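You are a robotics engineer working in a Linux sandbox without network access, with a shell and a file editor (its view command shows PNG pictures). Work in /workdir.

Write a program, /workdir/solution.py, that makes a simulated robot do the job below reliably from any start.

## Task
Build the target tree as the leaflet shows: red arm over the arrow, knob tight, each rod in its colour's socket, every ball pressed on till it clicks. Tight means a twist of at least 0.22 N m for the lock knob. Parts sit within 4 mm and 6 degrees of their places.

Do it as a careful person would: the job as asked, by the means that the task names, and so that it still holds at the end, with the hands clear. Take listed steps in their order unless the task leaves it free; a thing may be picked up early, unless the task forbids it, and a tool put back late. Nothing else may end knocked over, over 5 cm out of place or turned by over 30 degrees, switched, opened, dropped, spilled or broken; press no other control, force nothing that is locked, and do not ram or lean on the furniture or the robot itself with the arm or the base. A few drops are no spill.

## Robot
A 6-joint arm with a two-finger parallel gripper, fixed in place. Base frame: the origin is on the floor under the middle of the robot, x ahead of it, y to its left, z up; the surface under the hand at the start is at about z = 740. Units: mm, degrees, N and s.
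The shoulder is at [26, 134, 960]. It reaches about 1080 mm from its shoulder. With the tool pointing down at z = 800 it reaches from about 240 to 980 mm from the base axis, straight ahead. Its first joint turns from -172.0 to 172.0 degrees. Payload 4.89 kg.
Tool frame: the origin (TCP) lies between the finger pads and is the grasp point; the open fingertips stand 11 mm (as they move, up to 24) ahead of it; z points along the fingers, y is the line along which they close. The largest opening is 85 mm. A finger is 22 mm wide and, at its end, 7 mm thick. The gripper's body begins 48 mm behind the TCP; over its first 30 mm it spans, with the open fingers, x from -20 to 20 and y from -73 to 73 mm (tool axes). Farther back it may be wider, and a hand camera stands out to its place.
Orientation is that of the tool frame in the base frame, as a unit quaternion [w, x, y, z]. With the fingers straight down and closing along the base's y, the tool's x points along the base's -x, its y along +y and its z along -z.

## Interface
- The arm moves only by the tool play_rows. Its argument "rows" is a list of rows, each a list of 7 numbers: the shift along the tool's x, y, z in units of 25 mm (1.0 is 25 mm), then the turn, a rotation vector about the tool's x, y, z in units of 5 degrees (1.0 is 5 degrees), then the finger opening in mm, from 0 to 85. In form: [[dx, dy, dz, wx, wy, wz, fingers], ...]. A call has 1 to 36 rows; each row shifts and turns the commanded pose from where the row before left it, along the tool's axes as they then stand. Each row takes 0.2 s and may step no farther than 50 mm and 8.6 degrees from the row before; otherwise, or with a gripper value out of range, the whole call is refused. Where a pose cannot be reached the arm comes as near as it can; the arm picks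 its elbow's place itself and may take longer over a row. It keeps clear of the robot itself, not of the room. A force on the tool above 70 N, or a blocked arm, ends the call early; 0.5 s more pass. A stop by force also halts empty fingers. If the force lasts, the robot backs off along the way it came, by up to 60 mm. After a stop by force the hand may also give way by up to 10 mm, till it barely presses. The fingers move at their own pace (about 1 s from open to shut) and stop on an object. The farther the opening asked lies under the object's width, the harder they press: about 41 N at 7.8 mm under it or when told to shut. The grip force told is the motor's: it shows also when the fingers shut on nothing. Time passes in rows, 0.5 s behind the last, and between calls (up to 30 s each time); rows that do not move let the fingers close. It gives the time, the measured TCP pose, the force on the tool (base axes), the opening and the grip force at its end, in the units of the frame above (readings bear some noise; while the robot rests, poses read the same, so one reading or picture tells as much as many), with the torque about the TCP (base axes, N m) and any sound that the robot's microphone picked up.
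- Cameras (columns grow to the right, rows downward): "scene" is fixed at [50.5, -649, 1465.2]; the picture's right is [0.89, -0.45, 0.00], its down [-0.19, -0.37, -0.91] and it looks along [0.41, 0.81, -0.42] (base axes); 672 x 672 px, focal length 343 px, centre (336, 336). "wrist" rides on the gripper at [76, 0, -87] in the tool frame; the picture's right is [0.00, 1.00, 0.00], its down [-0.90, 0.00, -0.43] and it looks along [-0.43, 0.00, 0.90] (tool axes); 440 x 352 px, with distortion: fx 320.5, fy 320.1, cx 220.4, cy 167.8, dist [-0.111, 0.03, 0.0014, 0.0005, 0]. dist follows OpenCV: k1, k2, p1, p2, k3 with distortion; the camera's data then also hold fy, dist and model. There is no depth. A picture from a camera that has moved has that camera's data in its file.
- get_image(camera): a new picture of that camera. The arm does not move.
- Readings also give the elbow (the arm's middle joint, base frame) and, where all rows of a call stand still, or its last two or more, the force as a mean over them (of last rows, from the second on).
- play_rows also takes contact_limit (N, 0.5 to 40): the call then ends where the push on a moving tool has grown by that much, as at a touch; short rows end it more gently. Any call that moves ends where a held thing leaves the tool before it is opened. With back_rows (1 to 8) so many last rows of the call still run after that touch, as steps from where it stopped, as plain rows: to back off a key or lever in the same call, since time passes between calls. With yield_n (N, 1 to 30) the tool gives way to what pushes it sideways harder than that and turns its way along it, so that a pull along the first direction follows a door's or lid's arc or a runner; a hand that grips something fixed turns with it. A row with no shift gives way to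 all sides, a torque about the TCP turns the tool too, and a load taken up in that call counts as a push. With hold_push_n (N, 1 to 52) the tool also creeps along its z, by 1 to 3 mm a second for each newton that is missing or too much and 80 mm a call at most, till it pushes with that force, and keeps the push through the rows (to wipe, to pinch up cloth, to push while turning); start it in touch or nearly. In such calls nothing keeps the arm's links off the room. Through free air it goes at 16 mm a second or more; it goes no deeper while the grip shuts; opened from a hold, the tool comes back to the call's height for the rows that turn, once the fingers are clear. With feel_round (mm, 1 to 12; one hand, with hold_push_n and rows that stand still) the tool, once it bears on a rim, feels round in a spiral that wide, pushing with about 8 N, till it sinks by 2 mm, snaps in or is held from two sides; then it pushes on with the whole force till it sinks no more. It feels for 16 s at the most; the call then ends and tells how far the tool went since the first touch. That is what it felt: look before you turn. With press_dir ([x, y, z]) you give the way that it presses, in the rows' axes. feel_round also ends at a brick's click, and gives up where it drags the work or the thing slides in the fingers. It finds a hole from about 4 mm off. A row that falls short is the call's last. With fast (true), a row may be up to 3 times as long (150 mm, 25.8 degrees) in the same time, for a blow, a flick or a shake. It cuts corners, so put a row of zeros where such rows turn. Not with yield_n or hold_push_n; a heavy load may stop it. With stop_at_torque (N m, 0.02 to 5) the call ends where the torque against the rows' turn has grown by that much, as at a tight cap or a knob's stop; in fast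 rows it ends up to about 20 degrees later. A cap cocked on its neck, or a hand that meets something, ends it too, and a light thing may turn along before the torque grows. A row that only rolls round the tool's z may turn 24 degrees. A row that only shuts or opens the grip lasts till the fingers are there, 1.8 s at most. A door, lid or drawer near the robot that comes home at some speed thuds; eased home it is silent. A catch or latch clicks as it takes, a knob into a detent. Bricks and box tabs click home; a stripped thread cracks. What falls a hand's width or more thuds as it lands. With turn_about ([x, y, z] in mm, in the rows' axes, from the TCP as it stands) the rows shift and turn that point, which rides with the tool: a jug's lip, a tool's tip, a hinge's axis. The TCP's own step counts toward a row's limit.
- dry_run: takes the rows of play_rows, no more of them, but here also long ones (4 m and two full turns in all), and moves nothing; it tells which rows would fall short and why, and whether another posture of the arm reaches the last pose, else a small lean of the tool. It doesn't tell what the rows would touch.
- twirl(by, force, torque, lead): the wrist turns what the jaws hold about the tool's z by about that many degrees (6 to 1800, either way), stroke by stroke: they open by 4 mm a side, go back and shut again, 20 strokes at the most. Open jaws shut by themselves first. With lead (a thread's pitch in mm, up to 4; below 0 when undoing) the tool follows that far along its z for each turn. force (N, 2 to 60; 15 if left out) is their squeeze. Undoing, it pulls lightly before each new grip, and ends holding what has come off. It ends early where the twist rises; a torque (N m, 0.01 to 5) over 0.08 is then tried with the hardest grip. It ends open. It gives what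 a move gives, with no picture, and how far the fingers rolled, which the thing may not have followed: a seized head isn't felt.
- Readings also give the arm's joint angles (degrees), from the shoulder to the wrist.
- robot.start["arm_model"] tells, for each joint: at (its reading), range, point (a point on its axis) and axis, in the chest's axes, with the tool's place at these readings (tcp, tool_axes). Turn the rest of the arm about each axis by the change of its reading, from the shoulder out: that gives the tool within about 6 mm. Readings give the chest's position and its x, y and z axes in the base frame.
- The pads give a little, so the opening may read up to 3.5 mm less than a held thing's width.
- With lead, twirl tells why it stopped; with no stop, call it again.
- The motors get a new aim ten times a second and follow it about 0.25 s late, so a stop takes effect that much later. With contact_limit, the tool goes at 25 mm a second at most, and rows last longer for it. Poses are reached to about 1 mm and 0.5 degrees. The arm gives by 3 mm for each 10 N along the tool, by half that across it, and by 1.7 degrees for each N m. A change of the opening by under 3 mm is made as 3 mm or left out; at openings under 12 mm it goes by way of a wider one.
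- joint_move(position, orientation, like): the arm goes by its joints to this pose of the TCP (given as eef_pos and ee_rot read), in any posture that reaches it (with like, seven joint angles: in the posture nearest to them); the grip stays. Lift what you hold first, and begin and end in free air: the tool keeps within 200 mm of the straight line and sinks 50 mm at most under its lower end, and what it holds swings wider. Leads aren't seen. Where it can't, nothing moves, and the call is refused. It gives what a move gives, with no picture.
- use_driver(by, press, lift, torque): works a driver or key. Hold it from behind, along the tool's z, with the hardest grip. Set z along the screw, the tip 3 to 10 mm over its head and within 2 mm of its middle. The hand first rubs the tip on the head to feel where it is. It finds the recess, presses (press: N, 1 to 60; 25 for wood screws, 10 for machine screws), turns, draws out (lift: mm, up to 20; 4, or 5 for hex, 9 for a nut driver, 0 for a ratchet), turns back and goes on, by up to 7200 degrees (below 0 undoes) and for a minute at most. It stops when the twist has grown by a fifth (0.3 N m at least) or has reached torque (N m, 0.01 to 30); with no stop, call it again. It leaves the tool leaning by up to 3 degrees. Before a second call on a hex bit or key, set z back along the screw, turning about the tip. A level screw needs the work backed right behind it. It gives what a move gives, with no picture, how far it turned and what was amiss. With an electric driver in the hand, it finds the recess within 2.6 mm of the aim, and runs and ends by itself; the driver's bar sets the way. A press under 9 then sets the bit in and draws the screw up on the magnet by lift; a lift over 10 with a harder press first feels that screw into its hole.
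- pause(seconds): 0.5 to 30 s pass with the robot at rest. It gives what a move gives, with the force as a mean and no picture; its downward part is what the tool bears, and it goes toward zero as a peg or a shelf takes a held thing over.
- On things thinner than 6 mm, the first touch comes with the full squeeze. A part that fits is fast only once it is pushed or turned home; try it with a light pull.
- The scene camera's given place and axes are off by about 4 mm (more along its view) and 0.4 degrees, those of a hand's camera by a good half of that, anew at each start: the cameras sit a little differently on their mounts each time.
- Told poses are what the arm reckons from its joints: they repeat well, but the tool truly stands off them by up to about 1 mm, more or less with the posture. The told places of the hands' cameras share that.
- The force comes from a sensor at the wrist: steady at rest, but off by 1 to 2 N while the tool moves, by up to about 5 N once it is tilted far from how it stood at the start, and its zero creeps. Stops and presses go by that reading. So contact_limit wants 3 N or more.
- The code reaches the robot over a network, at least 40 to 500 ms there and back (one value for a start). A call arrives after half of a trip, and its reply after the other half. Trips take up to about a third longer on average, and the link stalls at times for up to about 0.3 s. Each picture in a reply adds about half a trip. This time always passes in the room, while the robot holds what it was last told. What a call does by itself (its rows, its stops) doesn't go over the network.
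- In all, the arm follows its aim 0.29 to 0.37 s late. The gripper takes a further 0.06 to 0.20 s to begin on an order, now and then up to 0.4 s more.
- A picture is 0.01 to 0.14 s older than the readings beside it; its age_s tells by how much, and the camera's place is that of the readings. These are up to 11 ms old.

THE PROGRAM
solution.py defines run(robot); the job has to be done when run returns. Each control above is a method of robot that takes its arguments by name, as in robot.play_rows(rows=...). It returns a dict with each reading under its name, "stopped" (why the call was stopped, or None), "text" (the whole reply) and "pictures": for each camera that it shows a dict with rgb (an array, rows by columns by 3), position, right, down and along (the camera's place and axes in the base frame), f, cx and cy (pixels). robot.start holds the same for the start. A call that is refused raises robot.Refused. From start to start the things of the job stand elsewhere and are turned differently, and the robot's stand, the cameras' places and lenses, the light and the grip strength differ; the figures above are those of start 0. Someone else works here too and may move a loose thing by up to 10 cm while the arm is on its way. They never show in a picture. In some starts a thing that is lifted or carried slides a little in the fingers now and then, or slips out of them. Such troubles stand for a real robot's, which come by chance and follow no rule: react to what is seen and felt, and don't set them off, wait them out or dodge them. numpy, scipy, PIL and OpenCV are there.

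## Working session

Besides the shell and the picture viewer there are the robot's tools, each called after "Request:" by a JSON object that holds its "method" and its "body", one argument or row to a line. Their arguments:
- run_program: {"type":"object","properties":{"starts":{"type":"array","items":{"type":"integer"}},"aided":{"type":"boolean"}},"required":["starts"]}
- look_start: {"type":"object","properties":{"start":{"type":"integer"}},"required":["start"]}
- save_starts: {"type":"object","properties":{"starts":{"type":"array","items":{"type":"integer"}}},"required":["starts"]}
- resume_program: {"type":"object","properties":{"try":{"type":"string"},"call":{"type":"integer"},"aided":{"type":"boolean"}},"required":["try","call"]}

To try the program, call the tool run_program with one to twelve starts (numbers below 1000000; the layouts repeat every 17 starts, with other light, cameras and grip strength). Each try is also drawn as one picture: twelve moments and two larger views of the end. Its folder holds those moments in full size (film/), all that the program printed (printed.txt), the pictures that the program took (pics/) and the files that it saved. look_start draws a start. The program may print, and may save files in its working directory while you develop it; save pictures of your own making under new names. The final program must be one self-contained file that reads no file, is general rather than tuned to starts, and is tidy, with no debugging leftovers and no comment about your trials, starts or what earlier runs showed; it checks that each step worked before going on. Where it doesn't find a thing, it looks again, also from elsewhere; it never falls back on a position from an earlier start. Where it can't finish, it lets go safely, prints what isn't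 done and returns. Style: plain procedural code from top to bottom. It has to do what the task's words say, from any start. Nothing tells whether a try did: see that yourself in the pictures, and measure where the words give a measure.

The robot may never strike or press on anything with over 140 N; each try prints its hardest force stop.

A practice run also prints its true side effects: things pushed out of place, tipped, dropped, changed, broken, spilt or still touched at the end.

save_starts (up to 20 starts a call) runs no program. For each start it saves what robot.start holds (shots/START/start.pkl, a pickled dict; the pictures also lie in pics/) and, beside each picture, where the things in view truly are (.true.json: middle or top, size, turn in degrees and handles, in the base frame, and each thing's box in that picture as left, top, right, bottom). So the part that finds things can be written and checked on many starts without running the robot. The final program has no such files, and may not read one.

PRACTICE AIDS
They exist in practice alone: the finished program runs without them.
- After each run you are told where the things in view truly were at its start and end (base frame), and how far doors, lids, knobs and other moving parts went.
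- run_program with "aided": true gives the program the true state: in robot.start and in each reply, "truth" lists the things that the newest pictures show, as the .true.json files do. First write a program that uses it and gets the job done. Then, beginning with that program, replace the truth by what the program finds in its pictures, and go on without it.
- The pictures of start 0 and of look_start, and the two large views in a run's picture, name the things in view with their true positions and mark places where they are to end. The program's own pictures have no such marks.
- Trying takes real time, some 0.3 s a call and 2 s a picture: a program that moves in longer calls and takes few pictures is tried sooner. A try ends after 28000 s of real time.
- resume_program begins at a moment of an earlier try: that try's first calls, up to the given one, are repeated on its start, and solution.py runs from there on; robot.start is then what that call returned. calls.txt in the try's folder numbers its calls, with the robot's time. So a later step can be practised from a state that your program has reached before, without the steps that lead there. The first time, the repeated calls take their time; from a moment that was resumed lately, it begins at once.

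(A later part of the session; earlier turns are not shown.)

```bash
cd /workdir && cat dev/p1_model.py
```

```text
"""Builds the target tree: hub, lock knob, large ball, five rods, five small balls.

The parts are modelled as cylinders and spheres. They are found by colour in the wrist
camera's pictures and measured by fitting their outlines, on the table, in the fingers
and on the tree. The same models keep the hand and the arm clear of things.
Lengths are in mm, angles in degrees, and a pose is a 4x4 matrix.
"""
from itertools import product
from types import SimpleNamespace

import cv2
import numpy as np
from scipy.spatial.transform import Rotation

# What a pixel shows. The five colours stand in the order of the hub's sockets.
RED, BLUE, YELLOW, GREEN, ORANGE, TABLE, GREY, BLACK = range(8)
HUES = {RED: (-25, 12, 0.42), BLUE: (203, 255, 0.35), YELLOW: (34, 70, 0.42),      # from, to, least saturation
        GREEN: (90, 155, 0.26), ORANGE: (12, 34, 0.45)}
LIKENESS = np.array([[1, -0.5, -0.5], [0, -1, 1], [0.5, 0.5, -1], [0, 1, -1], [1, 0, -1],  # RGB sums that are high
                     [-1, 0.5, 0.5], [0, 0, 0], [-0.2, -0.2, -0.2]])                       # on each label
COLOUR_NAMES = ("red", "blue", "yellow", "green", "orange")
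TABLE_RGB = np.array([0.63, 1.0, 1.0])
TABLE_HEIGHT = 740.0

ROD_LENGTHS = (68.0, 113.0, 83.0, 128.0, 98.0)
SOCKET_TILT = 28.0
PIN_LENGTH = 20.3
HUB_SEAT = 45.0          # heights over the foot's underside
KNOB_SEAT = 77.0
POST_TOP = 87.0
FOOT_TOP = 17.5
HOLES = range(-90, 91, 45)      # along the rod holder

SURVEY_HEIGHT = 340.0    # of the TCP over the table, well above the leaflet
HOVER = 85.0             # how far over a grip the hand stops to look
KNOB_TORQUE = 0.3        # N m, with some margin over what counts as tight
ATTEMPTS = 10            # for each part

UP = np.array([0.0, 0.0, 1.0])
STILL = np.zeros(6)

# What is known about the robot and the table; filled in by begin().
S = SimpleNamespace()


class Trouble(Exception):
    """A step did not work out; the text says what was seen or felt."""


# ---------------------------------------------------------------- geometry

def length(v):
    return np.linalg.norm(v, axis=-1)


def unit(v):
    return v / (length(v)[..., None] + 1e-12)


def shift(x, y, z):
    pose = np.eye(4)
    pose[:3, 3] = x, y, z
    return pose


def turn(x, y, z):
    """The turn by a rotation vector."""
    pose = np.eye(4)
    pose[:3, :3] = Rotation.from_rotvec([x, y, z], degrees=True).as_matrix()
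    return pose


SPINS = np.array([turn(0, 0, angle) for angle in range(0, 360, 10)])


def twist(values):
    return shift(*values[:3]) @ turn(*values[3:6])


def inverse(pose):
    return np.linalg.inv(pose)


def step_between(start, end):
    """Shift and rotation vector from one pose to another, in the first one's axes."""
    change = inverse(start) @ end
    return np.r_[change[:3, 3], Rotation.from_matrix(change[:3, :3]).as_rotvec(degrees=True)]


def apply(poses, points):
    """Points carried by one pose, or by each of a stack of poses."""
    return points @ np.swapaxes(poses[..., :3, :3], -1, -2) + poses[..., None, :3, 3]


def heading(v):
    return np.degrees(np.arctan2(v[..., 1], v[..., 0]))


def angle_between(u, v):
    return np.degrees(np.arccos(np.clip(u @ v, -1, 1)))


# ---------------------------------------------------------------- models
# A solid is a row: centre (3), axis (3), radius, half length (0 for a sphere), colour,
# and whether its outline is true enough to measure by.

def cylinder(low, high, radius, colour, exact=True):
    return np.array([[0, 0, (low + high) / 2, 0, 0, 1, radius, (high - low) / 2, colour, exact]], float)


def sphere(height, radius, colour):
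    return np.array([[0, 0, height, 0, 0, 0, radius, 0, colour, True]], float)


def placed(solids, pose):
    return np.column_stack([apply(pose, solids[:, :3]), solids[:, 3:6] @ pose[:3, :3].T, solids[:, 6:]])


def filling(solids):
    """Spheres (x, y, z, radius) that roughly fill the solids."""
    spheres = []
    for solid in solids:
        span = max(solid[7] - solid[6] / 2, 0)
        spheres += [np.r_[solid[:3] + step * solid[3:6], solid[6]]
                    for step in np.linspace(-span, span, int(np.ceil(span / solid[6])) + 1)]
    return np.array(spheres)


def socket_mouth(colour):
    """A socket's mouth in the hub's frame, z out of the socket and x away from the hub."""
    return turn(0, 0, 72 * colour) @ shift(49.4, 0, 29.5) @ turn(0, SOCKET_TILT, 0)


def foot_model():
    """The foot, with x along its arrow."""
    return np.vstack([cylinder(2, 14.5, 60, GREY), cylinder(14.5, FOOT_TOP, 57, GREY, False),
                      cylinder(FOOT_TOP, 44.1, 12.2, GREY), cylinder(44.1, 57, 7.5, GREY, False),
                      cylinder(57, 84.7, 4.15, GREY),
                      placed(cylinder(FOOT_TOP, FOOT_TOP + 0.2, 5, RED, False), shift(26, 0, 0))])


def hub_model():
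    """The hub, with x along its red arm."""
    solids = [cylinder(0, 30.8, 16, GREY), cylinder(30.8, 30.9, 4.35, BLACK)]
    for colour in HUES:
        socket = np.vstack([cylinder(-6.9, -1, 8.55, colour), cylinder(-1, -0.9, 4.05, BLACK),
                            cylinder(-25, -6.9, 7, BLACK, False)])
        arm = turn(0, 0, 72 * colour) @ shift(0, 0, 4.5) @ turn(0, 90, 0)
        solids += [placed(socket, socket_mouth(colour)), placed(cylinder(16, 48, 5, GREY, False), arm)]
    return np.vstack(solids)


def knob_model():
    return np.vstack([cylinder(0, 12, 9, RED), cylinder(12, 29.5, 14, RED), cylinder(29.5, 39.2, 7, RED),
                      cylinder(39.2, 40, 6, RED, False), cylinder(40, 46.4, 4, GREY)])


def rod_model(colour):
    top = ROD_LENGTHS[colour]
    return np.vstack([cylinder(0, 23.3, 4, GREY), cylinder(23.3, 42.9, 6.7, colour), cylinder(42.9, 46, 3.85, BLACK, False),
                      cylinder(46, top - 16.1, 3.85, BLACK), cylinder(top - 16.1, top - 9.1, 5.4, GREY),
                      cylinder(top - 9.1, top - 1.4, 2.95, GREY)])


def ball_model(radius, collar):
    return np.vstack([sphere(radius + 7, radius, GREY), cylinder(0.5, 10, collar, BLACK)])


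def new_part(name, kind, model, marks=(), stands_at=0, **details):
    """marks: (colour, point) pairs that it is spotted by. stands_at: how far over the table it stands at first.

    Among the details, it is best gripped at one of the heights in grips, with the fingertips bite
    beyond that, and the fingers then stand apart by something within widths.
    """
    return SimpleNamespace(name=name, kind=kind, model=model, marks=marks, stands_at=stands_at, pose=None,
                           built=False, clicked=False, **details)


def new_seat(carrier, pose, depth):
    """A place for a part in the frame of its carrier, depth below where the two first touch."""
    return SimpleNamespace(carrier=carrier, pose=pose, depth=depth)


def place_of(seat):
    return seat.carrier.pose @ seat.pose


def new_ball(name, radius, collar, carrier, height):
    return new_part(name, "ball", ball_model(radius, collar), [(GREY, (0, 0, radius + 7))], widths=(2 * radius,),
                    grips=(radius + 7,), bite=radius + 2.5, seat=new_seat(carrier, shift(0, 0, height), 8))


def new_rod(colour):
    top = ROD_LENGTHS[colour]
    lowest = max(top - 51, 39)
    return new_part(COLOUR_NAMES[colour] + " rod", "rod", rod_model(colour), [(colour, (0, 0, 33))], 4, widths=(8, 14),
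                    grips=(lowest, lowest + 4, *np.arange(top - 12, 30, -12)), bite=12,
                    seat=new_seat(S.hub, socket_mouth(colour) @ shift(0, 0, -PIN_LENGTH), PIN_LENGTH))


def new_parts():
    holes = np.vstack([placed(cylinder(24, 24.1, 4.35, BLACK), shift(x, 0, 0)) for x in HOLES])
    S.holder = new_part("rod holder", "holder", holes)
    S.foot = new_part("foot", "foot", foot_model(), [(RED, (26, 0, FOOT_TOP))])
    S.hub = new_part("hub", "hub", hub_model(), [(colour, socket_mouth(colour)[:3] @ (0, 0, -3, 1)) for colour in HUES],
                     widths=(32,), grips=(24,), bite=10, seat=new_seat(S.foot, shift(0, 0, HUB_SEAT), POST_TOP - HUB_SEAT))
    S.knob = new_part("lock knob", "knob", knob_model(), [(RED, (0, 0, 22))], widths=(28,), grips=(21,), bite=10,
                      seat=new_seat(S.foot, shift(0, 0, KNOB_SEAT), POST_TOP - KNOB_SEAT))
    large_ball = new_ball("large ball", 17, 8.5, S.knob, 40)
    colours = np.argsort(ROD_LENGTHS)
    rods = [new_rod(colour) for colour in colours]
    balls = [new_ball("ball for the " + rod.name, 12.5, 7, rod, ROD_LENGTHS[colour] - 8) for rod, colour in zip(rods, colours)]
    S.parts = [S.foot, S.hub, S.knob, large_ball, *rods[::-1], *balls]      # in the order of the leaflet
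    S.foot.built = True


def box(pose, size):
    return SimpleNamespace(pose=pose, half=np.array(size, float) / 2)


def fingertip(opening):
    """How far the fingertips stand ahead of the TCP."""
    return np.sqrt(57.0 ** 2 - (opening / 2 - 5) ** 2) - 33


def finger_boxes(tool, opening):
    """The fingers, as far as they hide things from the wrist camera."""
    gap, tip = opening / 2, fingertip(opening)
    return [box(tool @ shift(0, side * (gap + y), tip + z), size) for side in (-1, 1)
            for y, z, size in ((5.5, -19, (24, 11, 40)), (12, -33, (26, 20, 30)), (20, -60, (42, 44, 44)))]


def distances(points, solids, boxes):
    """How far each point is from the nearest solid or box; below 0 inside it."""
    centre, axis, radius, half = solids[:, :3], solids[:, 3:6], solids[:, 6], solids[:, 7]
    along = points @ axis.T - (centre * axis).sum(1)
    square = (points ** 2).sum(1)[:, None] - 2 * points @ centre.T + (centre ** 2).sum(1)
    side, end = np.sqrt(np.maximum(square - along ** 2, 0)) - radius, np.where(half > 0, abs(along) - half, -radius)
    nearest = np.where((side > 0) & (end > 0), np.hypot(side, end), np.maximum(side, end)).min(1, initial=1e3)
    for block in boxes:
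        beyond = abs((points - block.pose[:3, 3]) @ block.pose[:3, :3]) - block.half
        nearest = np.minimum(nearest, length(np.maximum(beyond, 0)) + np.minimum(beyond.max(1), 0))
    return nearest
```

```bash
cd /workdir && cat dev/p2_vision.py
```

```text
# ---------------------------------------------------------------- pictures

def label_pixels(rgb):
    hue, saturation, value = cv2.split(cv2.cvtColor(cv2.GaussianBlur(rgb, (0, 0), 0.7), cv2.COLOR_RGB2HSV))
    hue = (hue + 60) % 360 - 60
    chroma = saturation * value
    labels = np.where(value < 0.5, BLACK, GREY).astype(np.uint8)
    labels[(hue > 155) & (hue < 203) & (saturation > 0.22) & (chroma > 0.06)] = TABLE
    for colour, (low, high, least) in HUES.items():
        labels[(hue >= low) & (hue < high) & (saturation > least) & (chroma > 0.12)] = colour
    return labels


def table_colour(rgb):
    """The mean colour of the teal table in a picture, and the pixels that have it."""
    rgb = cv2.GaussianBlur(rgb, (0, 0), 1).astype(float) + 2
    red, blue = np.log(rgb[..., 0] / rgb[..., 1]), np.log(rgb[..., 2] / rgb[..., 1])
    teal = (red < -0.2) & (abs(blue) < 0.25) & (rgb[..., 1] > 30)
    if teal.sum() < 1000:
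        raise Trouble("the table is not in view")
    teal = (red < np.median(red[teal]) + 0.25) & (abs(blue - np.median(blue[teal])) < 0.08) & (rgb[..., 1] > 30)
    return np.median(rgb[teal], axis=0), teal


def make_view(picture, tool, opening):
    """A wrist picture with its colours evened out, its labels and its camera."""
    if S.gain is None:
        S.gain = (TABLE_RGB / table_colour(picture["rgb"])[0]).astype(np.float32)
    rgb = picture["rgb"].astype(np.float32) * S.gain
    told = np.eye(4)
    told[:3] = np.column_stack([picture[key] for key in ("right", "down", "along", "position")])
    matrix = np.array([[picture["f"], 0, picture["cx"]], [0, picture["fy"], picture["cy"]], [0, 0, 1]])
    return SimpleNamespace(rgb=rgb, labels=label_pixels(rgb), told=told, matrix=matrix,
                           dist=np.array(picture["dist"], float), tool=tool, fingers=finger_boxes(tool, opening))


def camera(view):
    return view.told @ S.hand_eye


def project(view, points):
    """Pixels of points; those far outside the field of view get -100."""
    pose = camera(view)
    local = (points - pose[:3, 3]) @ pose[:3, :3]
    depth = np.maximum(local[..., 2], 1e-3)
    x, y = np.clip(local[..., 0] / depth, -2, 2), np.clip(local[..., 1] / depth, -2, 2)
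    k1, k2, p1, p2, k3 = view.dist
    r2 = x * x + y * y
    scale = 1 + r2 * (k1 + r2 * (k2 + r2 * k3))
    bent = np.stack([x * scale + 2 * p1 * x * y + p2 * (r2 + 2 * x * x),
                     y * scale + 2 * p2 * x * y + p1 * (r2 + 2 * y * y)], -1)
    return np.where(r2[..., None] < 1.5, bent * np.diag(view.matrix)[:2] + view.matrix[:2, 2], -100.0)


def rays_through(view, pixels):
    flat = cv2.undistortPointsIter(np.reshape(pixels, (-1, 1, 2)).astype(float), view.matrix, view.dist,
                                   None, None, (cv2.TERM_CRITERIA_COUNT, 10, 0))[:, 0]
    return unit(np.column_stack([flat, np.ones(len(flat))]) @ camera(view)[:3, :3].T)


def at_height(view, pixels, height):
    eye, rays = camera(view)[:3, 3], rays_through(view, pixels)
    return eye + rays * (height - eye[2]) / np.minimum(rays[:, 2:], -1e-3)


def labels_at(view, pixels):
    """The labels at these pixels, -1 outside the picture."""
    u, v = np.rint(pixels[..., 0]).astype(int), np.rint(pixels[..., 1]).astype(int)
    rows, columns = view.labels.shape
    inside = (u >= 0) & (u < columns) & (v >= 0) & (v < rows)
    return np.where(inside, view.labels[v * inside, u * inside].astype(int), -1)


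# ---------------------------------------------------------------- outlines

def solids_of(parts):
    return np.vstack([np.zeros((0, 10))] + [placed(part.model, part.pose) for part in parts])


def solids_but(*parts):
    """The solids of all other parts whose place is known."""
    return solids_of([other for other in S.parts if other.pose is not None and all(other is not p for p in parts)])


def cast(solids, boxes, eye, rays):
    """For each ray, the index of the first solid or box that it meets (-1 for none) and how far off."""
    centre, axis, radius, half = solids[:, :3] - eye, solids[:, 3:6], solids[:, 6], solids[:, 7]
    along, offset = rays @ axis.T + 1e-9, (centre * axis).sum(1)
    a, b = 1 - along ** 2 + 1e-8, rays @ centre.T - along * offset
    square = b * b - a * ((centre ** 2).sum(1) - offset ** 2 - radius ** 2)
    root, half = np.sqrt(np.maximum(square, 0)), np.where(half > 0, half, 1.0) / abs(along)
    near = np.maximum((b - root) / a, offset / along - half)
    far = np.minimum((b + root) / a, offset / along + half)
    hits = [np.full((len(rays), 1), 1e6), np.where((square > 0) & (near < far) & (near > 0), near, np.inf)]
    for block in boxes:
        local = rays @ block.pose[:3, :3] + 1e-9
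        middle = (block.pose[:3, 3] - eye) @ block.pose[:3, :3] / local
        near, far = (middle - block.half / abs(local)).max(1), (middle + block.half / abs(local)).min(1)
        hits.append(np.where((near < far) & (near > 0), near, np.inf)[:, None])
    hits = np.hstack(hits)
    return hits.argmin(1) - 1, hits.min(1)


def outline(solids, eye):
    """Points on the solids' rims and silhouettes, the tangents there and whose they are."""
    points, tangents, owners = [], [], []
    for index in np.flatnonzero(solids[:, 9]):
        centre, axis, radius, half = solids[index, :3], solids[index, 3:6], *solids[index, 6:8]
        sight = centre - eye
        if half == 0:
            axis, share = unit(sight), radius / length(sight)
            centre, radius = centre - axis * radius * share, radius * np.sqrt(max(1 - share ** 2, 0))
        across = unit(np.cross(axis, sight + [0.01, 0.02, 0]))
        beyond = np.cross(across, axis)
        angles = np.linspace(0, 2 * np.pi, int(np.clip(4 * radius, 16, 64)), endpoint=False)[:, None]
        spokes = np.cos(angles) * across + np.sin(angles) * beyond
        for end in (-half, half) if half > 0.5 else (half,):
            points.append(centre + end * axis + radius * spokes)
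            tangents.append(np.cross(axis, spokes))
        lean = radius / (sight @ beyond + 1e-9)
        if half > 0.5 and abs(lean) < 1:
            steps = np.linspace(-half, half, int(min(half, 12)) + 3)[1:-1, None]
            for side in (-1, 1):
                points.append(centre + steps * axis + radius * (side * np.sqrt(1 - lean ** 2) * across - lean * beyond))
                tangents.append(np.tile(axis, (len(steps), 1)))
        owners += [index] * (sum(map(len, points)) - len(owners))
    return np.vstack(points), np.vstack(tangents), np.array(owners)


def match_edges(view, solids, others, reach):
    """The visible outline of the solids, and how many pixels outward of it the picture has an edge."""
    eye = camera(view)[:3, 3]
    points, tangents, owners = outline(solids, eye)
    depth = length(points - eye)
    normals, pixel = unit(np.cross(tangents, points - eye)), depth / view.matrix[0, 0]
    scene, boxes = np.vstack([solids, others]), S.boxes + view.fingers
    colours = np.r_[scene[:, 8], TABLE, np.full(len(boxes), -1)].astype(int)
    (one, one_depth), (two, two_depth) = (cast(scene, boxes, eye, unit(points + side * pixel[:, None] * normals - eye))
                                          for side in (-1.0, 1.0))
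    outer, outer_depth = np.where(one == owners, two, one), np.where(one == owners, two_depth, one_depth)
    normals[two == owners] *= -1
    keep = ((one == owners) != (two == owners)) & (outer_depth > depth - 3)
    keep &= (colours[outer] != colours[owners]) | (outer_depth > depth + 12)
    offsets = np.arange(-np.ceil(reach) - 1.5, np.ceil(reach) + 1.6, 0.5)
    pixels = project(view, points[:, None] + offsets[:, None] * (pixel[:, None] * normals)[:, None])
    keep &= (labels_at(view, pixels[:, [0, -1]]) >= 0).all(1)
    if not keep.any():
        return None
    pixels, colour, behind = pixels[keep].astype(np.float32), colours[owners[keep]], colours[outer[keep]]
    contrast = np.where(((colour == GREY) & (behind >= 0))[:, None], -LIKENESS[behind], LIKENESS[colour])
    profile = cv2.remap(view.rgb, pixels[..., 0], pixels[..., 1], cv2.INTER_CUBIC)
    slope = length(profile[:, 1:-3] + profile[:, :-4] - profile[:, 3:-1] - profile[:, 4:]) / 3
    step = ((profile[:, :-4] - profile[:, 4:]) * contrast[:, None]).sum(2)[:, 1:-1]
    step[~contrast.any(1)] = 0.04       # grey on grey may be lighter or darker
    before, middle, after, offsets = slope[:, :-2], slope[:, 1:-1], slope[:, 2:], offsets[3:-3]
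    merit = (middle >= before) & (middle > after) & (middle > 0.05)
    merit = merit * np.minimum(middle / 0.2, 1) * np.clip(0.3 + step / 0.1, 0.1, 1) * np.exp(-(offsets / reach) ** 2)
    best = np.arange(len(merit)), merit.argmax(1)
    found = offsets[best[1]] + 0.25 * (before - after)[best] / np.minimum((before - 2 * middle + after)[best], -1e-6)
    return SimpleNamespace(points=points[keep], normals=normals[keep], pixel=pixel[keep], colour=colour,
                           owner=owners[keep], offset=np.where(merit[best] > 0, found, 0), merit=merit[best])


def motion_rows(edges, frame):
    """How many pixels each edge point goes outward per mm and per degree that a frame moves."""
    normals, arms = edges.normals @ frame[:3, :3], (edges.points - frame[:3, 3]) @ frame[:3, :3]
    return np.hstack([normals, np.radians(np.cross(arms, normals))]) / edges.pixel[:, None]


def fit(parts, views, frame, spread, reaches=(4, 3, 2, 1.5), calibrate=False):
    """Moves the parts as one until their outlines lie on the pictures' edges.

    spread tells how far they may be off, in the axes of frame (3 shifts, 3 turns). With calibrate,
    the wrist camera's place on the hand is fitted too. Returns the share of the outline that
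    found an edge, and the number of outline points in view.
    """
    others = solids_but(*parts)
    starts, hand_eye = [part.pose for part in parts], S.hand_eye
    spreads = np.r_[spread, calibrate * np.array([3, 3, 3, 0.3, 0.3, 0.3]), np.full(8, 0.3)] + 1e-6
    total = np.zeros(len(spreads))      # the parts' motion, the camera's, and each colour's blur outward
    for reach in reaches:
        rows, offsets, merits = [], [], []
        for view in views:
            edges = match_edges(view, solids_of(parts), others, reach)
            if edges:
                rows.append(np.hstack([motion_rows(edges, frame @ twist(total)), -motion_rows(edges, camera(view)),
                                       np.eye(8)[edges.colour]]))
                offsets.append(edges.offset - total[12:][edges.colour])
                merits.append(edges.merit)
        if not rows:
            return 0.0, 0
        rows, offsets, merits = np.vstack(rows), np.concatenate(offsets), np.concatenate(merits)
        change = np.zeros(len(total))
        for scale in (reach, reach / 2, reach / 3, reach / 3):
            weights = np.sqrt(merits) / (1 + ((offsets - rows @ change) / scale) ** 2)
            change = np.linalg.solve(rows.T @ (rows * weights[:, None]) + np.diag(spreads ** -2),
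                                     rows.T @ (weights * offsets) - total / spreads ** 2)
        total += change
        S.hand_eye = hand_eye @ twist(total[6:12])
        for part, start in zip(parts, starts):
            part.pose = frame @ twist(total) @ inverse(frame) @ start
    return np.mean((merits > 0.1) & (abs(offsets - rows @ change) < 0.8)), len(offsets)


# ---------------------------------------------------------------- finding things

def roundness(view, radius):
    """For each pixel, how well the edges round it run in a ring about as large as a ball on the table."""
    slope = cv2.Sobel(view.rgb[..., 0], cv2.CV_32F, 1, 0) + 1j * cv2.Sobel(view.rgb[..., 0], cv2.CV_32F, 0, 1)
    ways = slope ** 2 / (abs(slope) ** 2 + 0.03)        # with doubled angles, so that lighter and darker count alike
    size = radius * view.matrix[0, 0] / (camera(view)[2, 3] - TABLE_HEIGHT - radius)
    steps = np.arange(-int(1.4 * size) - 3, int(1.4 * size) + 4)
    spokes, scores = steps + 1j * steps[:, None] + 1e-6, []
    for scale in np.geomspace(0.7, 1.3, 8):
        ring = np.exp(-(abs(spokes) - scale * size) ** 2)
        ring = ring / ring.sum() * (spokes / abs(spokes)) ** 2
        scores.append(cv2.filter2D(ways.real, -1, ring.real) + cv2.filter2D(ways.imag, -1, ring.imag))
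    return np.max(scores, 0)


def blobs(view, part, colour):
    """The middles of the patches of a colour, or of grey rings for a ball, and how much each of them counts."""
    if part.kind == "ball":
        score = roundness(view, part.model[0, 6]) * (view.labels == GREY)
        v, u = np.nonzero((score > 0.42) & (score >= cv2.dilate(score, np.ones((15, 15), np.uint8))))
        return np.column_stack([u, v]), 2 * score[v, u] - 0.7
    _, _, stats, middles = cv2.connectedComponentsWithStats((view.labels == colour).astype(np.uint8))
    middles = middles[1:][stats[1:, cv2.CC_STAT_AREA] >= 6]
    return middles, np.ones(len(middles))


def colour_match(view, solids, others):
    """The share of the solids' visible surface that shows its colour, for the worst of the colours."""
    eye = camera(view)[:3, 3]
    pixels = project(view, outline(solids, eye)[0])
    low, high = np.maximum(pixels.min(0), 0), np.minimum(pixels.max(0), view.labels.shape[::-1])
    pixels = np.stack(np.meshgrid(*np.linspace(low, high, 50).T), -1).reshape(-1, 2)
    hit = cast(np.vstack([solids, others]), S.boxes + view.fingers, eye, rays_through(view, pixels))[0]
    seen = labels_at(view, pixels)
    own = (hit >= 0) & (hit < len(solids)) & (seen >= 0)
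    wanted, seen = np.minimum(solids[hit[own], 8], GREY), np.minimum(seen[own], GREY)
    shares = [np.mean(seen[wanted == colour] == colour) for colour in range(GREY + 1) if (wanted == colour).sum() > 8]
    return min(shares, default=0.0)


def colour_scores(part, views, poses):
    """For each pose, how well points all over the part fall on their colours."""
    ring = np.array([[np.cos(a), np.sin(a), 0] for a in np.arange(8) * np.pi / 4])
    solids = np.vstack([part.model + np.pad(end * part.model[:, 3:6] * part.model[:, 7:8], ((0, 0), (0, 7)))
                        for end in (-0.6, 0.6)])
    points = apply(poses, (solids[:, None, :3] + 0.8 * solids[:, None, 6:7] * ring).reshape(-1, 3))
    wanted, weights = np.repeat(solids[:, 8], len(ring)), np.repeat(np.maximum(solids[:, 6] / 8, 1), len(ring))
    scores = 0
    for view in views:
        seen = labels_at(view, project(view, points))
        scores += ((seen == wanted) * np.where(wanted == GREY, 1, 2) + ((seen >= GREY) & (wanted >= GREY))) @ weights
    return scores


def candidates(part, view):
    """Where a picture may show the part standing: (how well it fits, pose) pairs, the best first."""
    found, eye, others = [], camera(view)[:3, 3], solids_but(part)
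    boxes = S.boxes + view.fingers
    colours = np.r_[others[:, 8], np.full(len(boxes) + 1, -1)]
    for colour, mark in part.marks:
        middles = blobs(view, part, colour)[0]
        if not len(middles):
            continue
        spots = at_height(view, middles, TABLE_HEIGHT + part.stands_at + mark[2])
        hit, depth = cast(others, boxes, eye, unit(spots - eye))
        free = (depth > length(spots - eye) - 3) & (colours[hit] != colour)
        for spot in spots[free & (distances(spots, others, S.boxes) > 3) & on_table(spots)]:
            poses = shift(*spot) @ np.array([turn(0, 0, yaw) for yaw in range(0, 360, 6)]) @ inverse(shift(*mark))
            scores = np.tile(colour_scores(part, [view], poses), 3)
            part.pose = poses[cv2.GaussianBlur(scores[None], (0, 0), 1.5)[0, len(poses):-len(poses)].argmax()]
            if colour_match(view, solids_of([part]), others) < 0.1:
                continue
            share, count = fit([part], [view], shift(*spot), (6, 6, 0, 0, 0, 8), (7, 5, 3, 1.5))
            if count >= 25:
                found.append((share * min(colour_match(view, solids_of([part]), others) / 0.6, 1), part.pose))
        if any(score > 0.75 for score, _ in found):
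            break
    return sorted(found, key=lambda pair: -pair[0])


def sightings(part, views):
    """Where patches of the part's colour lie that no known part accounts for; those that most views agree on first."""
    colour, others = part.marks[0][0], solids_but(part)
    alike, lines = others[(others[:, 8] == colour) & (others[:, 6] < 20)], []
    for view in views:
        eye, (middles, weights) = camera(view)[:3, 3], blobs(view, part, colour)
        if len(middles):
            rays = rays_through(view, middles)
            known = (length(np.cross(rays[:, None], alike[:, :3] - eye)) < alike[:, 6] + 3).any(1)
            ends = eye + rays * cast(others[:0], S.boxes + view.fingers, eye, rays)[1][:, None]
            new = ~known & on_table(ends, -25) & (ends[:, 2] < TABLE_HEIGHT + 26)
            lines += [(eye, ray, weight) for ray, weight in zip(rays[new], weights[new])]
    found, heights = [], np.arange(4, 220, 2.0)
    for eye, ray, _ in lines:
        points = eye + np.outer((TABLE_HEIGHT + heights - eye[2]) / ray[2], ray)
        support = sum(weight * np.exp(-(length(np.cross(points - start, way)) / 4) ** 2) for start, way, weight in lines
                      if start is not eye or way is ray) - abs(heights - 12) / 300
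        found.append((support.max(), points[support.argmax()]))
    spots = []
    for _, spot in sorted(found, key=lambda pair: -pair[0]):
        if all(length(spot - other) > 25 for other in spots):
            spots.append(spot)
    return spots


def find_fallen(part, views, spot):
    """Fits a part that may stand or lie in any way, with its first mark near a spot; tells how well it fits."""
    turns = np.array([turn(0, 0, way) @ turn(0, tilt, 0) for tilt in range(0, 50 if part is S.hub else 181, 8)
                      for way in np.linspace(0, 360, int(45 * np.sin(np.radians(tilt))) + 1, endpoint=False)])
    if part is S.hub:
        turns = (turns[:, None] @ SPINS).reshape(-1, 4, 4)
    mark, spheres, others = part.marks[0][1], filling(part.model), solids_but(part)
    poses = shift(*spot) @ turns @ inverse(shift(*mark))
    least = spheres[:, 3] / 2 - 2 - length(spheres[:, :3] - mark) / 12
    scores = colour_scores(part, views, poses)
    scores *= [(distances(apply(pose, spheres[:, :3]), others, S.boxes) > least).all() for pose in poses]
    starts = [] if part is S.hub else [shift(*spot[:2], TABLE_HEIGHT + part.stands_at)]
    axes = poses[:, :3, 0 if part is S.hub else 2]
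    while len(starts) < 20 and scores.max() > 0:
        starts.append(poses[scores.argmax()])
        scores[length(axes - axes[scores.argmax()]) < 0.35] = 0
    best, merit, place = 0.0, 0.0, None
    for part.pose in starts:
        share, count = fit([part], views, shift(*spot), (4, 4, 4, 6, 6, 6), (8, 6, 4, 3, 2, 1.5))
        share *= min(np.median([colour_match(view, solids_of([part]), others) for view in views]) / 0.5, 1)
        over_table = apply(part.pose, spheres[:, :3])[:, 2] - TABLE_HEIGHT
        if (share - 0.4) * count > best and (over_table > spheres[:, 3] / 2 - 1.5).all():
            best, merit, place = (share - 0.4) * count, share, part.pose
    part.pose = place
    return merit


def on_table(points, margin=5):
    return (abs(apply(inverse(S.table), points)[:, :2]) < S.table_size / 2 - margin).all(1)


def find_table(picture):
    """The table top in the scene picture: x to the right as seen from the robot, y away from it."""
    mask = cv2.morphologyEx(table_colour(picture["rgb"])[1].astype(np.uint8), cv2.MORPH_OPEN, np.ones((3, 3)))
    _, patches, stats, _ = cv2.connectedComponentsWithStats(mask)
    v, u = np.nonzero(patches == 1 + stats[1:, cv2.CC_STAT_AREA].argmax())
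    rays = (picture["along"] + np.outer((u - picture["cx"]) / picture["f"], picture["right"])
            + np.outer((v - picture["cy"]) / picture["f"], picture["down"]))
    points = picture["position"] + rays * (TABLE_HEIGHT - picture["position"][2]) / rays[:, 2:]
    middle, size, yaw = cv2.minAreaRect(points[:, :2].astype(np.float32))
    if size[0] < size[1]:
        size, yaw = size[::-1], yaw + 90
    S.table, S.table_size = shift(*middle, TABLE_HEIGHT) @ turn(0, 0, yaw), np.array(size)
    if S.table[:2, 1] @ middle < 0:
        S.table = S.table @ turn(0, 0, 180)


def room_boxes():
    """The table, and walls at its ends and behind it."""
    width, depth = S.table_size
    return [box(S.table @ shift(0, 0, -20), (width + 400, depth + 60, 40)),
            box(S.table @ shift(0, depth / 2 + 50, 0), (3000, 100, 2000)),
            box(S.table @ shift(-width / 2 - 50, 0, 0), (100, 3000, 2000)),
            box(S.table @ shift(width / 2 + 50, 0, 0), (100, 3000, 2000))]


def find_boxes(views):
    """Finds the leaflet and the two holders in a plan of the table, drawn from the views."""
    cell = 4.0
    x, y = np.meshgrid(*(np.arange(-half, half, cell) for half in S.table_size / 2 - 10))
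    points = apply(S.table, np.column_stack([x.ravel(), y.ravel(), np.full(x.size, 10)]))
    plan, bare = np.zeros(x.size, np.float32), np.zeros(x.size, bool)
    for view in views:
        pixels, eye = project(view, points), camera(view)[:3, 3]
        labels = labels_at(view, pixels)
        index = np.flatnonzero(labels >= 0)
        index = index[cast(np.zeros((0, 10)), view.fingers, eye, unit(points[index] - eye))[0] < 0]
        u, v = np.rint(pixels[index]).astype(int).T
        plan[index[view.rgb[v, u, 0] > 0.9]] = 1
        bare[index[labels[index] == TABLE]] = True
    plan[bare] = -1
    plan = plan.reshape(x.shape)

    def rectangle(width, depth, yaws, open_behind=False):
        reach = np.arange(-(width // 8) - 12, width // 8 + 13) * cell
        best, pose = 0.5 * width * depth / cell ** 2, None
        for yaw in yaws:
            local = np.stack(np.meshgrid(reach, reach), -1) @ turn(0, 0, yaw)[:2, :2]
            beyond = (abs(local) - (width / 2, depth / 2)).max(-1)
            kernel = np.clip(-beyond / 2, -1, 1) * (beyond < 12) * ~(open_behind & (local[..., 1] > depth / 2))
            score = cv2.filter2D(plan, -1, kernel.astype(np.float32), borderType=cv2.BORDER_CONSTANT)
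            if score.max() > best:
                best, pose = score.max(), shift(x.flat[score.argmax()], y.flat[score.argmax()], 0) @ turn(0, 0, yaw)
        if pose is None:
            return None
        local = apply(inverse(S.table @ pose), points)[:, :2].reshape(*x.shape, 2)
        plan[(abs(local[..., 0]) < width / 2 + 60 * open_behind) & (local[..., 1] > -depth / 2)
             & (open_behind | (local[..., 1] < depth / 2))] = 0
        return S.table @ pose

    S.boxes = room_boxes()
    leaflet = rectangle(420, 60, np.arange(-45, 45, 1.5), open_behind=True)
    if leaflet is not None:
        edge = leaflet @ shift(0, -28, 0)
        S.boxes += [box(edge @ turn(-27, 0, 0) @ shift(0, 25, 150), (426, 50, 300)),
                    box(edge @ shift(0, 165, 130), (426, 66, 270))]
    for size in ((160, 110, 10), (230, 60, 24)):
        holder = rectangle(*size[:2], range(-90, 90, 3))
        if holder is not None:
            S.boxes.append(box(holder @ shift(0, 0, size[2] / 2), size))
    S.holder.pose = holder


def find_part(part, views):
    """Places a standing part where the views show it best, or nowhere; tells if it was found."""
    best, place = 0.63 if S.calibrated else 0.55, None
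    for view in views:
        for score, pose in candidates(part, view)[:3]:
            part.pose = pose
            score = (score + fit([part], views, shift(*pose[:3, 3]), (4, 4, 0, 0, 0, 3), (3, 1.5))[0]) / 2
            if score > best:
                best, place = score, part.pose
        if best > 0.85:
            break
    part.pose = place
    return place is not None


def read_arrow(views):
    """Turns the foot's model so that its arrow lies on the red patch; tells if the whole arrow was seen."""
    x, y = np.meshgrid(np.arange(-42, 42, 0.5), np.arange(-42, 42, 0.5))
    local = np.column_stack([x.ravel(), y.ravel(), np.full(x.size, FOOT_TOP + 0.3)])
    known, angles = S.foot.pose, []
    for view in views:
        fit([S.foot], [view], known, (2, 2, 0, 0, 0, 0), (3, 2, 1.5))
        points, S.foot.pose = apply(S.foot.pose, local), known
        eye, seen = camera(view)[:3, 3], labels_at(view, project(view, points))
        clear = cast(solids_but(), S.boxes + view.fingers, eye, unit(points - eye))[1] > length(points - eye) - 0.2
        red = (seen == RED) & (length(local[:, :2]) > 15)
        rim = cv2.dilate(red.reshape(x.shape).astype(np.uint8), np.ones((5, 5), np.uint8)) > 0
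        if red.sum() > 300 and (clear & (seen >= 0))[rim.ravel()].all():
            angles.append(heading(local[red].mean(0)))
    if angles:
        S.foot.pose = known @ turn(0, 0, np.median(angles))
    return bool(angles)
```

```bash
cd /workdir && sed -n 1,330p dev/p4_job.py
```

```text
# ---------------------------------------------------------------- looking

def tree():
    return [part for part in S.parts if part.built]


def shows(part, view, share):
    """Whether a fit with this share of its outline on edges, and the colours, bear the part out."""
    return share * min(colour_match(view, solids_of([part]), solids_but(part)) / 0.5, 1) > 0.4


def survey(again):
    """Pictures of the whole table from high above; with again, from other places than before."""
    S.opening = S.opening if S.held else 85.0
    width, depth = S.table_size
    columns = np.linspace(-1, 1, 4 + again % 2) * (width / 2 - 200)
    views = []
    for y, xs in ((60 + 40 * (again % 3), columns), (290 - 30 * (again % 3), columns[::-1])):
        for x in xs:
            tool = S.table @ shift(x, y - depth / 2, SURVEY_HEIGHT) @ turn(0, 0, (-90, -60, -120)[again % 3]) @ turn(180, 0, 0)
            while not posture(tool[None]).stretch[0] < 790:
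                tool = shift(*-10 * outward(tool[:3, 3])) @ tool
            travel(tool)
            views.append(look())
    return views


def look_round(spot, height):
    """Close pictures of a spot from three sides, each from as nearly straight above as there is room for."""
    views = []
    for roll in (-75, 0, 75):
        places = np.array([spot + (height + 20 * (roll != 0) + up) * UP - back * outward(spot)
                           for up, back in product(range(0, 200, 25), range(0, 200, 15))])
        places = places[np.argsort(length(places - spot - height * UP))]
        tools = pose_at(places, spot - places, np.full(len(places), roll))
        roomy = clearance(tools, hand_spheres(S.opening), solids_but(S.held)) > 8
        travel(tools[(roomy & (posture(tools).stretch < 795)).argmax()])
        views.append(look())
    return views


def find_all(views):
    """Places the boxes, the tree and the standing parts by the views."""
    find_boxes(views)
    loose = [part for part in S.parts if not part.built]
    for part in loose:
        part.pose = None
    find_tree(views)
    for part in sorted(loose, key=lambda part: part.kind == "ball"):
        find_part(part, views)


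def find_tree(views):
    """Finds the foot with all that is built on it. If the views do not show it, it keeps its place."""
    parts = tree()
    if len(parts) == 1:
        known = S.foot.pose
        if not find_part(S.foot, views):
            S.foot.pose = known
        return
    base = S.hub.pose @ shift(0, 0, -HUB_SEAT)
    relative = [inverse(base) @ part.pose for part in parts]
    whole = new_part("tree", "tree", placed(solids_of(parts), inverse(base)),
                     [(colour, point + HUB_SEAT * UP) for colour, point in S.hub.marks])
    for part in parts:
        part.pose = None
    base = whole.pose if find_part(whole, views) else base
    for part, pose in zip(parts, relative):
        part.pose = base @ pose


def calibrate():
    """Measures where the wrist camera truly sits on the hand, by the hub as seen from three sides."""
    views = look_round(S.hub.pose[:3, 3], 100)
    if fit([S.hub], views, S.hub.pose, (5, 5, 0, 0, 0, 5), (12, 8, 6, 4, 3, 2, 1.5, 1.5), calibrate=True)[0] < 0.7:
        S.hand_eye = np.eye(4)
        raise Trouble("the hub is not where it was seen")
    S.calibrated = True


def measure_foot(again):
    views = look_round(S.foot.pose[:3, 3], 150 + 25 * (again % 3))
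    if fit([S.foot], views, S.foot.pose, (4, 4, 0, 0, 0, 0), (8, 5, 3, 2, 1.5))[0] < 0.5 or not read_arrow(views):
        raise Trouble("the foot is not where it was seen")


def examine(part, spot):
    """Looks closely at a spot for a part that may lie in any way; tells if it is there."""
    views = look_round(spot, 80)
    near = [other for other in sightings(part, views) if length(other - spot) < 60]
    if find_fallen(part, views, min(near, key=lambda other: length(other - spot), default=spot)) < 0.5:
        part.pose = None
        return False
    if part.kind == "ball":     # a standing ball hides its collar, but there is a gap under it
        middle = apply(part.pose, part.model[:1, :3])
        if distances(middle - (part.model[0, 6] + 3.5) * UP, solids_but(part), S.boxes)[0] > 0:
            part.pose = shift(*middle[0] - part.model[0, :3])
    return True


def locate(part, again):
    """Looks the table over, and measures what is needed before the part can be taken."""
    views = survey(again)
    find_all(views)
    if not S.calibrated and S.hub.pose is not None:
        calibrate()
        find_all(views)
    if S.foot.pose is None:
        raise Trouble("the foot is not to be seen")
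    if not S.hub.built:
        measure_foot(again)
    if again % 3 == 2:      # what was taken for the part may be something else
        part.pose = None
    for other in S.parts:
        if other.pose is None and (S.spilt or other is part):
            any(examine(other, spot) for spot in sightings(other, views)[:4])
    if part.pose is None:
        raise Trouble(f"the {part.name} is not to be seen")


def follow_carrier(seat, view):
    """Measures the tree or the holder that bears a seat, as far as a close picture shows it."""
    if seat.carrier is S.holder:
        fit([S.holder], [view], place_of(seat), (1.5, 1.5, 0, 0, 0, 1), (5, 3, 2, 1.5))
        return
    parts, level = tree(), shift(0, 0, TABLE_HEIGHT - S.foot.pose[2, 3])
    for part in parts:
        part.pose = level @ part.pose
    spread, reaches = ((2, 2, 0.3, 0, 0, 1.5), (7, 5, 3, 2, 1.5)) if S.hub.built else ((1, 1, 0.3, 0, 0, 0), (3, 2, 1.5))
    share, count = fit(parts, [view], S.foot.pose, spread, reaches)
    if share < 0.4 and count > 30:
        raise Trouble("the tree is not where it was")
    if seat.carrier.kind == "rod":      # it has some play in its socket
        fit([seat.carrier], [view], seat.carrier.pose @ shift(0, 0, 10), (0, 0, 0, 0.5, 0.5, 0))


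def follow_held(view):
    """Measures how the held part sits in the fingers. The farther it would have slid, the better that has to fit."""
    part, pads = S.held, S.tool @ shift(*S.pinch)
    part.pose = gripped = S.tool @ part.as_gripped
    best, place = fit([part], [view], pads, (0.3, 0.5, 1, 0.3, 1, 1))[0], part.pose
    for x, z, pivot in product((-5, 0, 5), (-3, 1, 5, 9, 13), (-8, 0, 8)) if best < 0.75 else ():
        part.pose = pads @ twist((x, 0, z, 0, pivot, 0)) @ inverse(pads) @ gripped
        share = fit([part], [view], pads, (2, 0.5, 3, 0.3, 3, 2), (6, 4, 3, 2, 1.5))[0]
        share -= 0.1 + length(step_between(pads, part.pose @ inverse(gripped) @ pads) * (2, 0, 1.5, 0, 1.5, 0)) / 100
        if share > best:
            best, place, part.as_gripped = share, part.pose, inverse(S.tool) @ part.pose
    part.pose, part.in_hand = place, inverse(S.tool) @ place


# ---------------------------------------------------------------- picking up

def backed_off(tools, pose, distance):
    """Tool poses drawn back from a part with this pose: along its axis if it is about upright, else along the fingers."""
    if pose is not None and pose[2, 2] > 0.8:
        return shift(*distance * pose[:3, 2]) @ tools
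    return tools @ shift(0, 0, -distance)


def hold_costs(tools, pose, opening, solids):
    """How awkward it is to go in and out of each of these tool poses, at a part with this pose."""
    gaps = np.where(tools[:, 2, 2] < 0.05, 100.0, 0.0)
    for back in (0, 15, 35, 60, HOVER):
        left = gaps > 2
        there = clearance(backed_off(tools[left], pose, back), hand_spheres(opening), solids)
        gaps[left] = np.minimum(gaps[left], there * (1 + back / 100))
    arm = posture(tools)
    costs = np.maximum(10 - gaps, 0) ** 2 / 8 + (arm.roll / 100) ** 2 + np.maximum(arm.stretch - 770, 0) / 10
    return np.where(gaps > 2, costs, np.inf)


def seat_costs(part, seat, hold):
    """How awkward it is to set a part that is held so on a seat, for each spin about the seat's axis."""
    tools = place_of(seat) @ SPINS @ hold
    costs = hold_costs(tools, place_of(seat), part.widths[-1] + 10, solids_but(part))
    if seat is S.knob.seat:     # it is turned about the tool's axis, for which the last joint needs room
        costs += np.maximum(posture(tools).roll + 110, 0) / 10 if hold[2, 2] < -0.98 else np.inf
    return costs


def grasp_options(part, seat):
    """Cost, height on the part, lean from its axis, pinch point and opening of the grasps for a seat, the best first."""
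    rod, firm = part.kind == "rod", seat is part.seat and part.kind != "rod"
    heights, usual = part.grips, part.widths[-1] + 16
    openings = {usual, part.widths[-1] + 8, part.widths[0] + 8}
    if seat is None and rod:        # just to move it, a rod may be taken by its pin, and other parts by their ends
        heights += (12, 4)
    elif seat is None:
        openings.add(usual + 14)
    options = []
    for (rank, height), lean, bite, aside in product(enumerate(heights), range(-40, 41, 10) if firm else range(-90, 91, 10),
                                                     np.arange(part.bite, -4, -1.5), (0, -4, 4) if part.kind == "ball" else (0,)):
        sine, cosine = np.sin(np.radians(abs(lean))), np.cos(np.radians(lean))
        overlap = bite * sine + 11 * cosine if rod and sine > 0.7 else bite
        if overlap > (7.9 if firm else 3.9):
            cost = abs(lean) / 4 + max(lean, 0) / 8 + 2 * min(rank, 2) + part.bite - bite + 2 * abs(aside)
            pinch = aside, 0, fingertip(part.widths[-1]) - bite
            options += [(cost + abs(opening - usual), height, lean, pinch, opening) for opening in openings]
    return sorted(options)


def plan_grasp(part, seat):
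    """The grasp, if there is any, that best suits both picking the part up and setting it on a seat (or on none)."""
    best, grasp, frame, axis = np.inf, None, part.pose, part.pose[:3, 2]
    any_side = seat is None and part.kind in ("ball", "knob")
    if any_side:
        frame = shift(*(frame @ (0, 0, part.grips[0], 1))[:3] - part.grips[0] * UP)
    elif part is not S.hub:
        frame = frame @ turn(0, 0, heading(frame[2, :2]))       # with its y level
    for cost, height, lean, pinch, opening in grasp_options(part, seat):
        if cost >= best:
            break
        hold = shift(0, 0, height) @ turn(180, 0, 0) @ turn(0, lean, 0) @ inverse(shift(*pinch))
        tools = frame @ SPINS @ hold
        closing = shift(0, 0, max(fingertip(part.widths[-1]) - fingertip(opening) - 1, 0))      # the tips come forward
        costs = cost + hold_costs(tools @ closing, part.pose, opening, solids_but())
        if any_side:        # best across its axis and from its top, so that it can be stood up
            costs += 100 * abs(tools[:, :3, 1] @ axis) + angle_between(tools[:, :3, 2], -axis) + 20 * (abs(lean) > 50)
        if seat and costs.min() < best:
            costs += seat_costs(part, seat, hold) if seat is S.hub.seat else seat_costs(part, seat, hold).min()
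        if costs.min() < best:
            best, hold = costs.min(), inverse(part.pose) @ tools[costs.argmin()]
            grasp = SimpleNamespace(hold=hold, height=height, pinch=pinch, opening=opening,
                                    widest=opening - 3 if any_side else part.widths[-1] + 1.5)
    return grasp


def grip(part, grasp):
    """Closes the fingers on a part, making sure from above and from close by that it is there."""
    def tool(back):
        return backed_off(part.pose @ grasp.hold, part.pose, back)

    S.opening = float(grasp.opening)
    travel(tool(HOVER))
    views = []
    for reaches in ((8, 5, 3, 2, 1.5), (5, 3, 2, 1.5)):
        views.append(look())
        share = fit([part], views, shift(*(part.pose @ (0, 0, grasp.height, 1))[:3]), (3, 3, 0, 0, 0, 3), reaches)[0]
        if not shows(part, views[-1], share):
            raise Trouble(f"the {part.name} is not where it was seen")
        if len(views) == 1:
            straight(tool(HOVER - 8))
        if not straight(tool(0), contact_limit=8) and length(step_between(S.tool, tool(0))[:3]) > 2.5:
            raise Trouble(f"the hand touched something on its way to the {part.name}")
    if not part.widths[0] - 3.5 < set_fingers(0) < grasp.widest:
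        set_fingers(grasp.opening)
        S.spilt = True
        raise Trouble(f"the fingers did not get the {part.name} properly")
    S.held, S.pinch, part.in_hand, part.clicked = part, grasp.pinch, inverse(S.tool) @ part.pose, False
    part.as_gripped = shift(0, -(part.in_hand @ (0, 0, grasp.height, 1))[1], 0) @ part.in_hand
    follow_held(look())


def pick(part, grasp):
    grip(part, grasp)
    if engaged(part, part.seat):
        return
    if not straight(backed_off(S.tool, part.pose, 40), stride=10, contact_limit=12):
        release(part, UP)
        raise Trouble(f"the {part.name} does not come free")


def pushes(part):
    """Level shifts that take a part past nothing to where there is more room, the best first."""
    spheres, others = filling(solids_of([part])), solids_but(part)
    steps, found = np.arange(0, 151, 15.0), []
    for angle in heading(part.pose[:3, 2]) + np.arange(0, 360, 90 if part.kind == "rod" else 20):
        shifts = np.outer(steps, turn(0, 0, angle)[:3, 0])
        gaps = np.array([(distances(spheres[:, :3] + offset, others, S.boxes[1:]) - spheres[:, 3]).min() for offset in shifts])
        middles = spheres[:, :3].mean(0) + shifts
        free = np.logical_and.accumulate(gaps > min(gaps[0], 0) - 2.5) & on_table(middles, 60)
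        room = np.minimum(gaps, 25) + np.minimum(distances(middles + 110 * UP, others, S.boxes[1:]), 110) / 2 - steps / 20
        found += [(gain, offset) for gain, offset in zip((room - room[0])[free][2:], shifts[free][2:]) if gain > 3]
    return [offset for _, offset in sorted(found, key=lambda pair: -pair[0])]


def plan_nudge(part):
    """The tool's pose behind the part, and the shift, for a push with the shut fingers that there is room for."""
    own, hand = solids_of([part]), hand_spheres(0)
    spheres = filling(own)
    holds = np.array([turn(0, 0, way) @ turn(0, tilt, 0) @ turn(180, 0, 0) @ spin @ shift(0, 0, -fingertip(0))
                      for tilt in (0, 10, 20, 32, 45) for way in range(0, 360, 30 if tilt else 360) for spin in SPINS[::3]])
    holds[:, 2, 3] -= (apply(holds, hand[:, :3])[..., 2] - hand[:, 3]).min(1)
    height = max((spheres[:, 2] - spheres[:, 3]).min(), TABLE_HEIGHT) + 2
    for aside, offset in product((0, 4, -4, 7, -7), pushes(part)):
        way = unit(offset)
        line = spheres[:, :3].mean(0) + aside * np.cross(UP, way) - np.outer(np.arange(100), way)
        tools, offset = shift(*line[(distances(line, own, []) > 16).argmax(), :2], height) @ holds, offset + 8 * way
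        costs = 10 * (tools[:, 2, 2] - abs(tools[:, :3, 1] @ way))      # best upright, with a finger's flat back ahead
        for share in (0, 1, 0.5, 0.25, 0.75):
            left, solids = costs < np.inf, solids_but(part) if share else solids_but()
            costs[left] += hold_costs(shift(*share * offset) @ tools[left], None, 0, solids) / 4
        if costs.min() < np.inf:
            return tools[costs.argmin()], offset
    raise Trouble(f"the {part.name} cannot be gripped or pushed where it is")


def nudge(part):
    """Pushes a part that is hemmed in slowly out into the open."""
    tool, offset = plan_nudge(part)
    S.opening, S.spilt = 0.0, True
    travel(tool @ shift(0, 0, -HOVER))
    if straight(tool, contact_limit=6) or length(step_between(S.tool, tool)[:3]) < 2.5:
        straight(shift(*offset) @ tool, stride=5, contact_limit=6)
        part.pose = shift(*S.tool[:3, 3] - tool[:3, 3]) @ part.pose
    straight(S.tool @ shift(0, 0, -HOVER), stride=10)


def take(part):
    """Gets the part into the hand, fit for mounting. One that lies badly for that is first stood up, or moved."""
    for _ in range(5):
        if S.spilt and not examine(part, (part.pose @ (*part.marks[0][1], 1))[:3]):
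            raise Trouble(f"the {part.name} is not where it was seen")
        if grasp := plan_grasp(part, part.seat):
            pick(part, grasp)
            return
        hole = free_hole(part)
        if grasp := hole and plan_grasp(part, hole) or plan_grasp(part, None):
            pick(part, grasp)
            put_down(part)
        else:
            nudge(part)
    raise Trouble(f"the {part.name} cannot be gripped where it is")


# ---------------------------------------------------------------- setting down

def height_over(part, seat):
```

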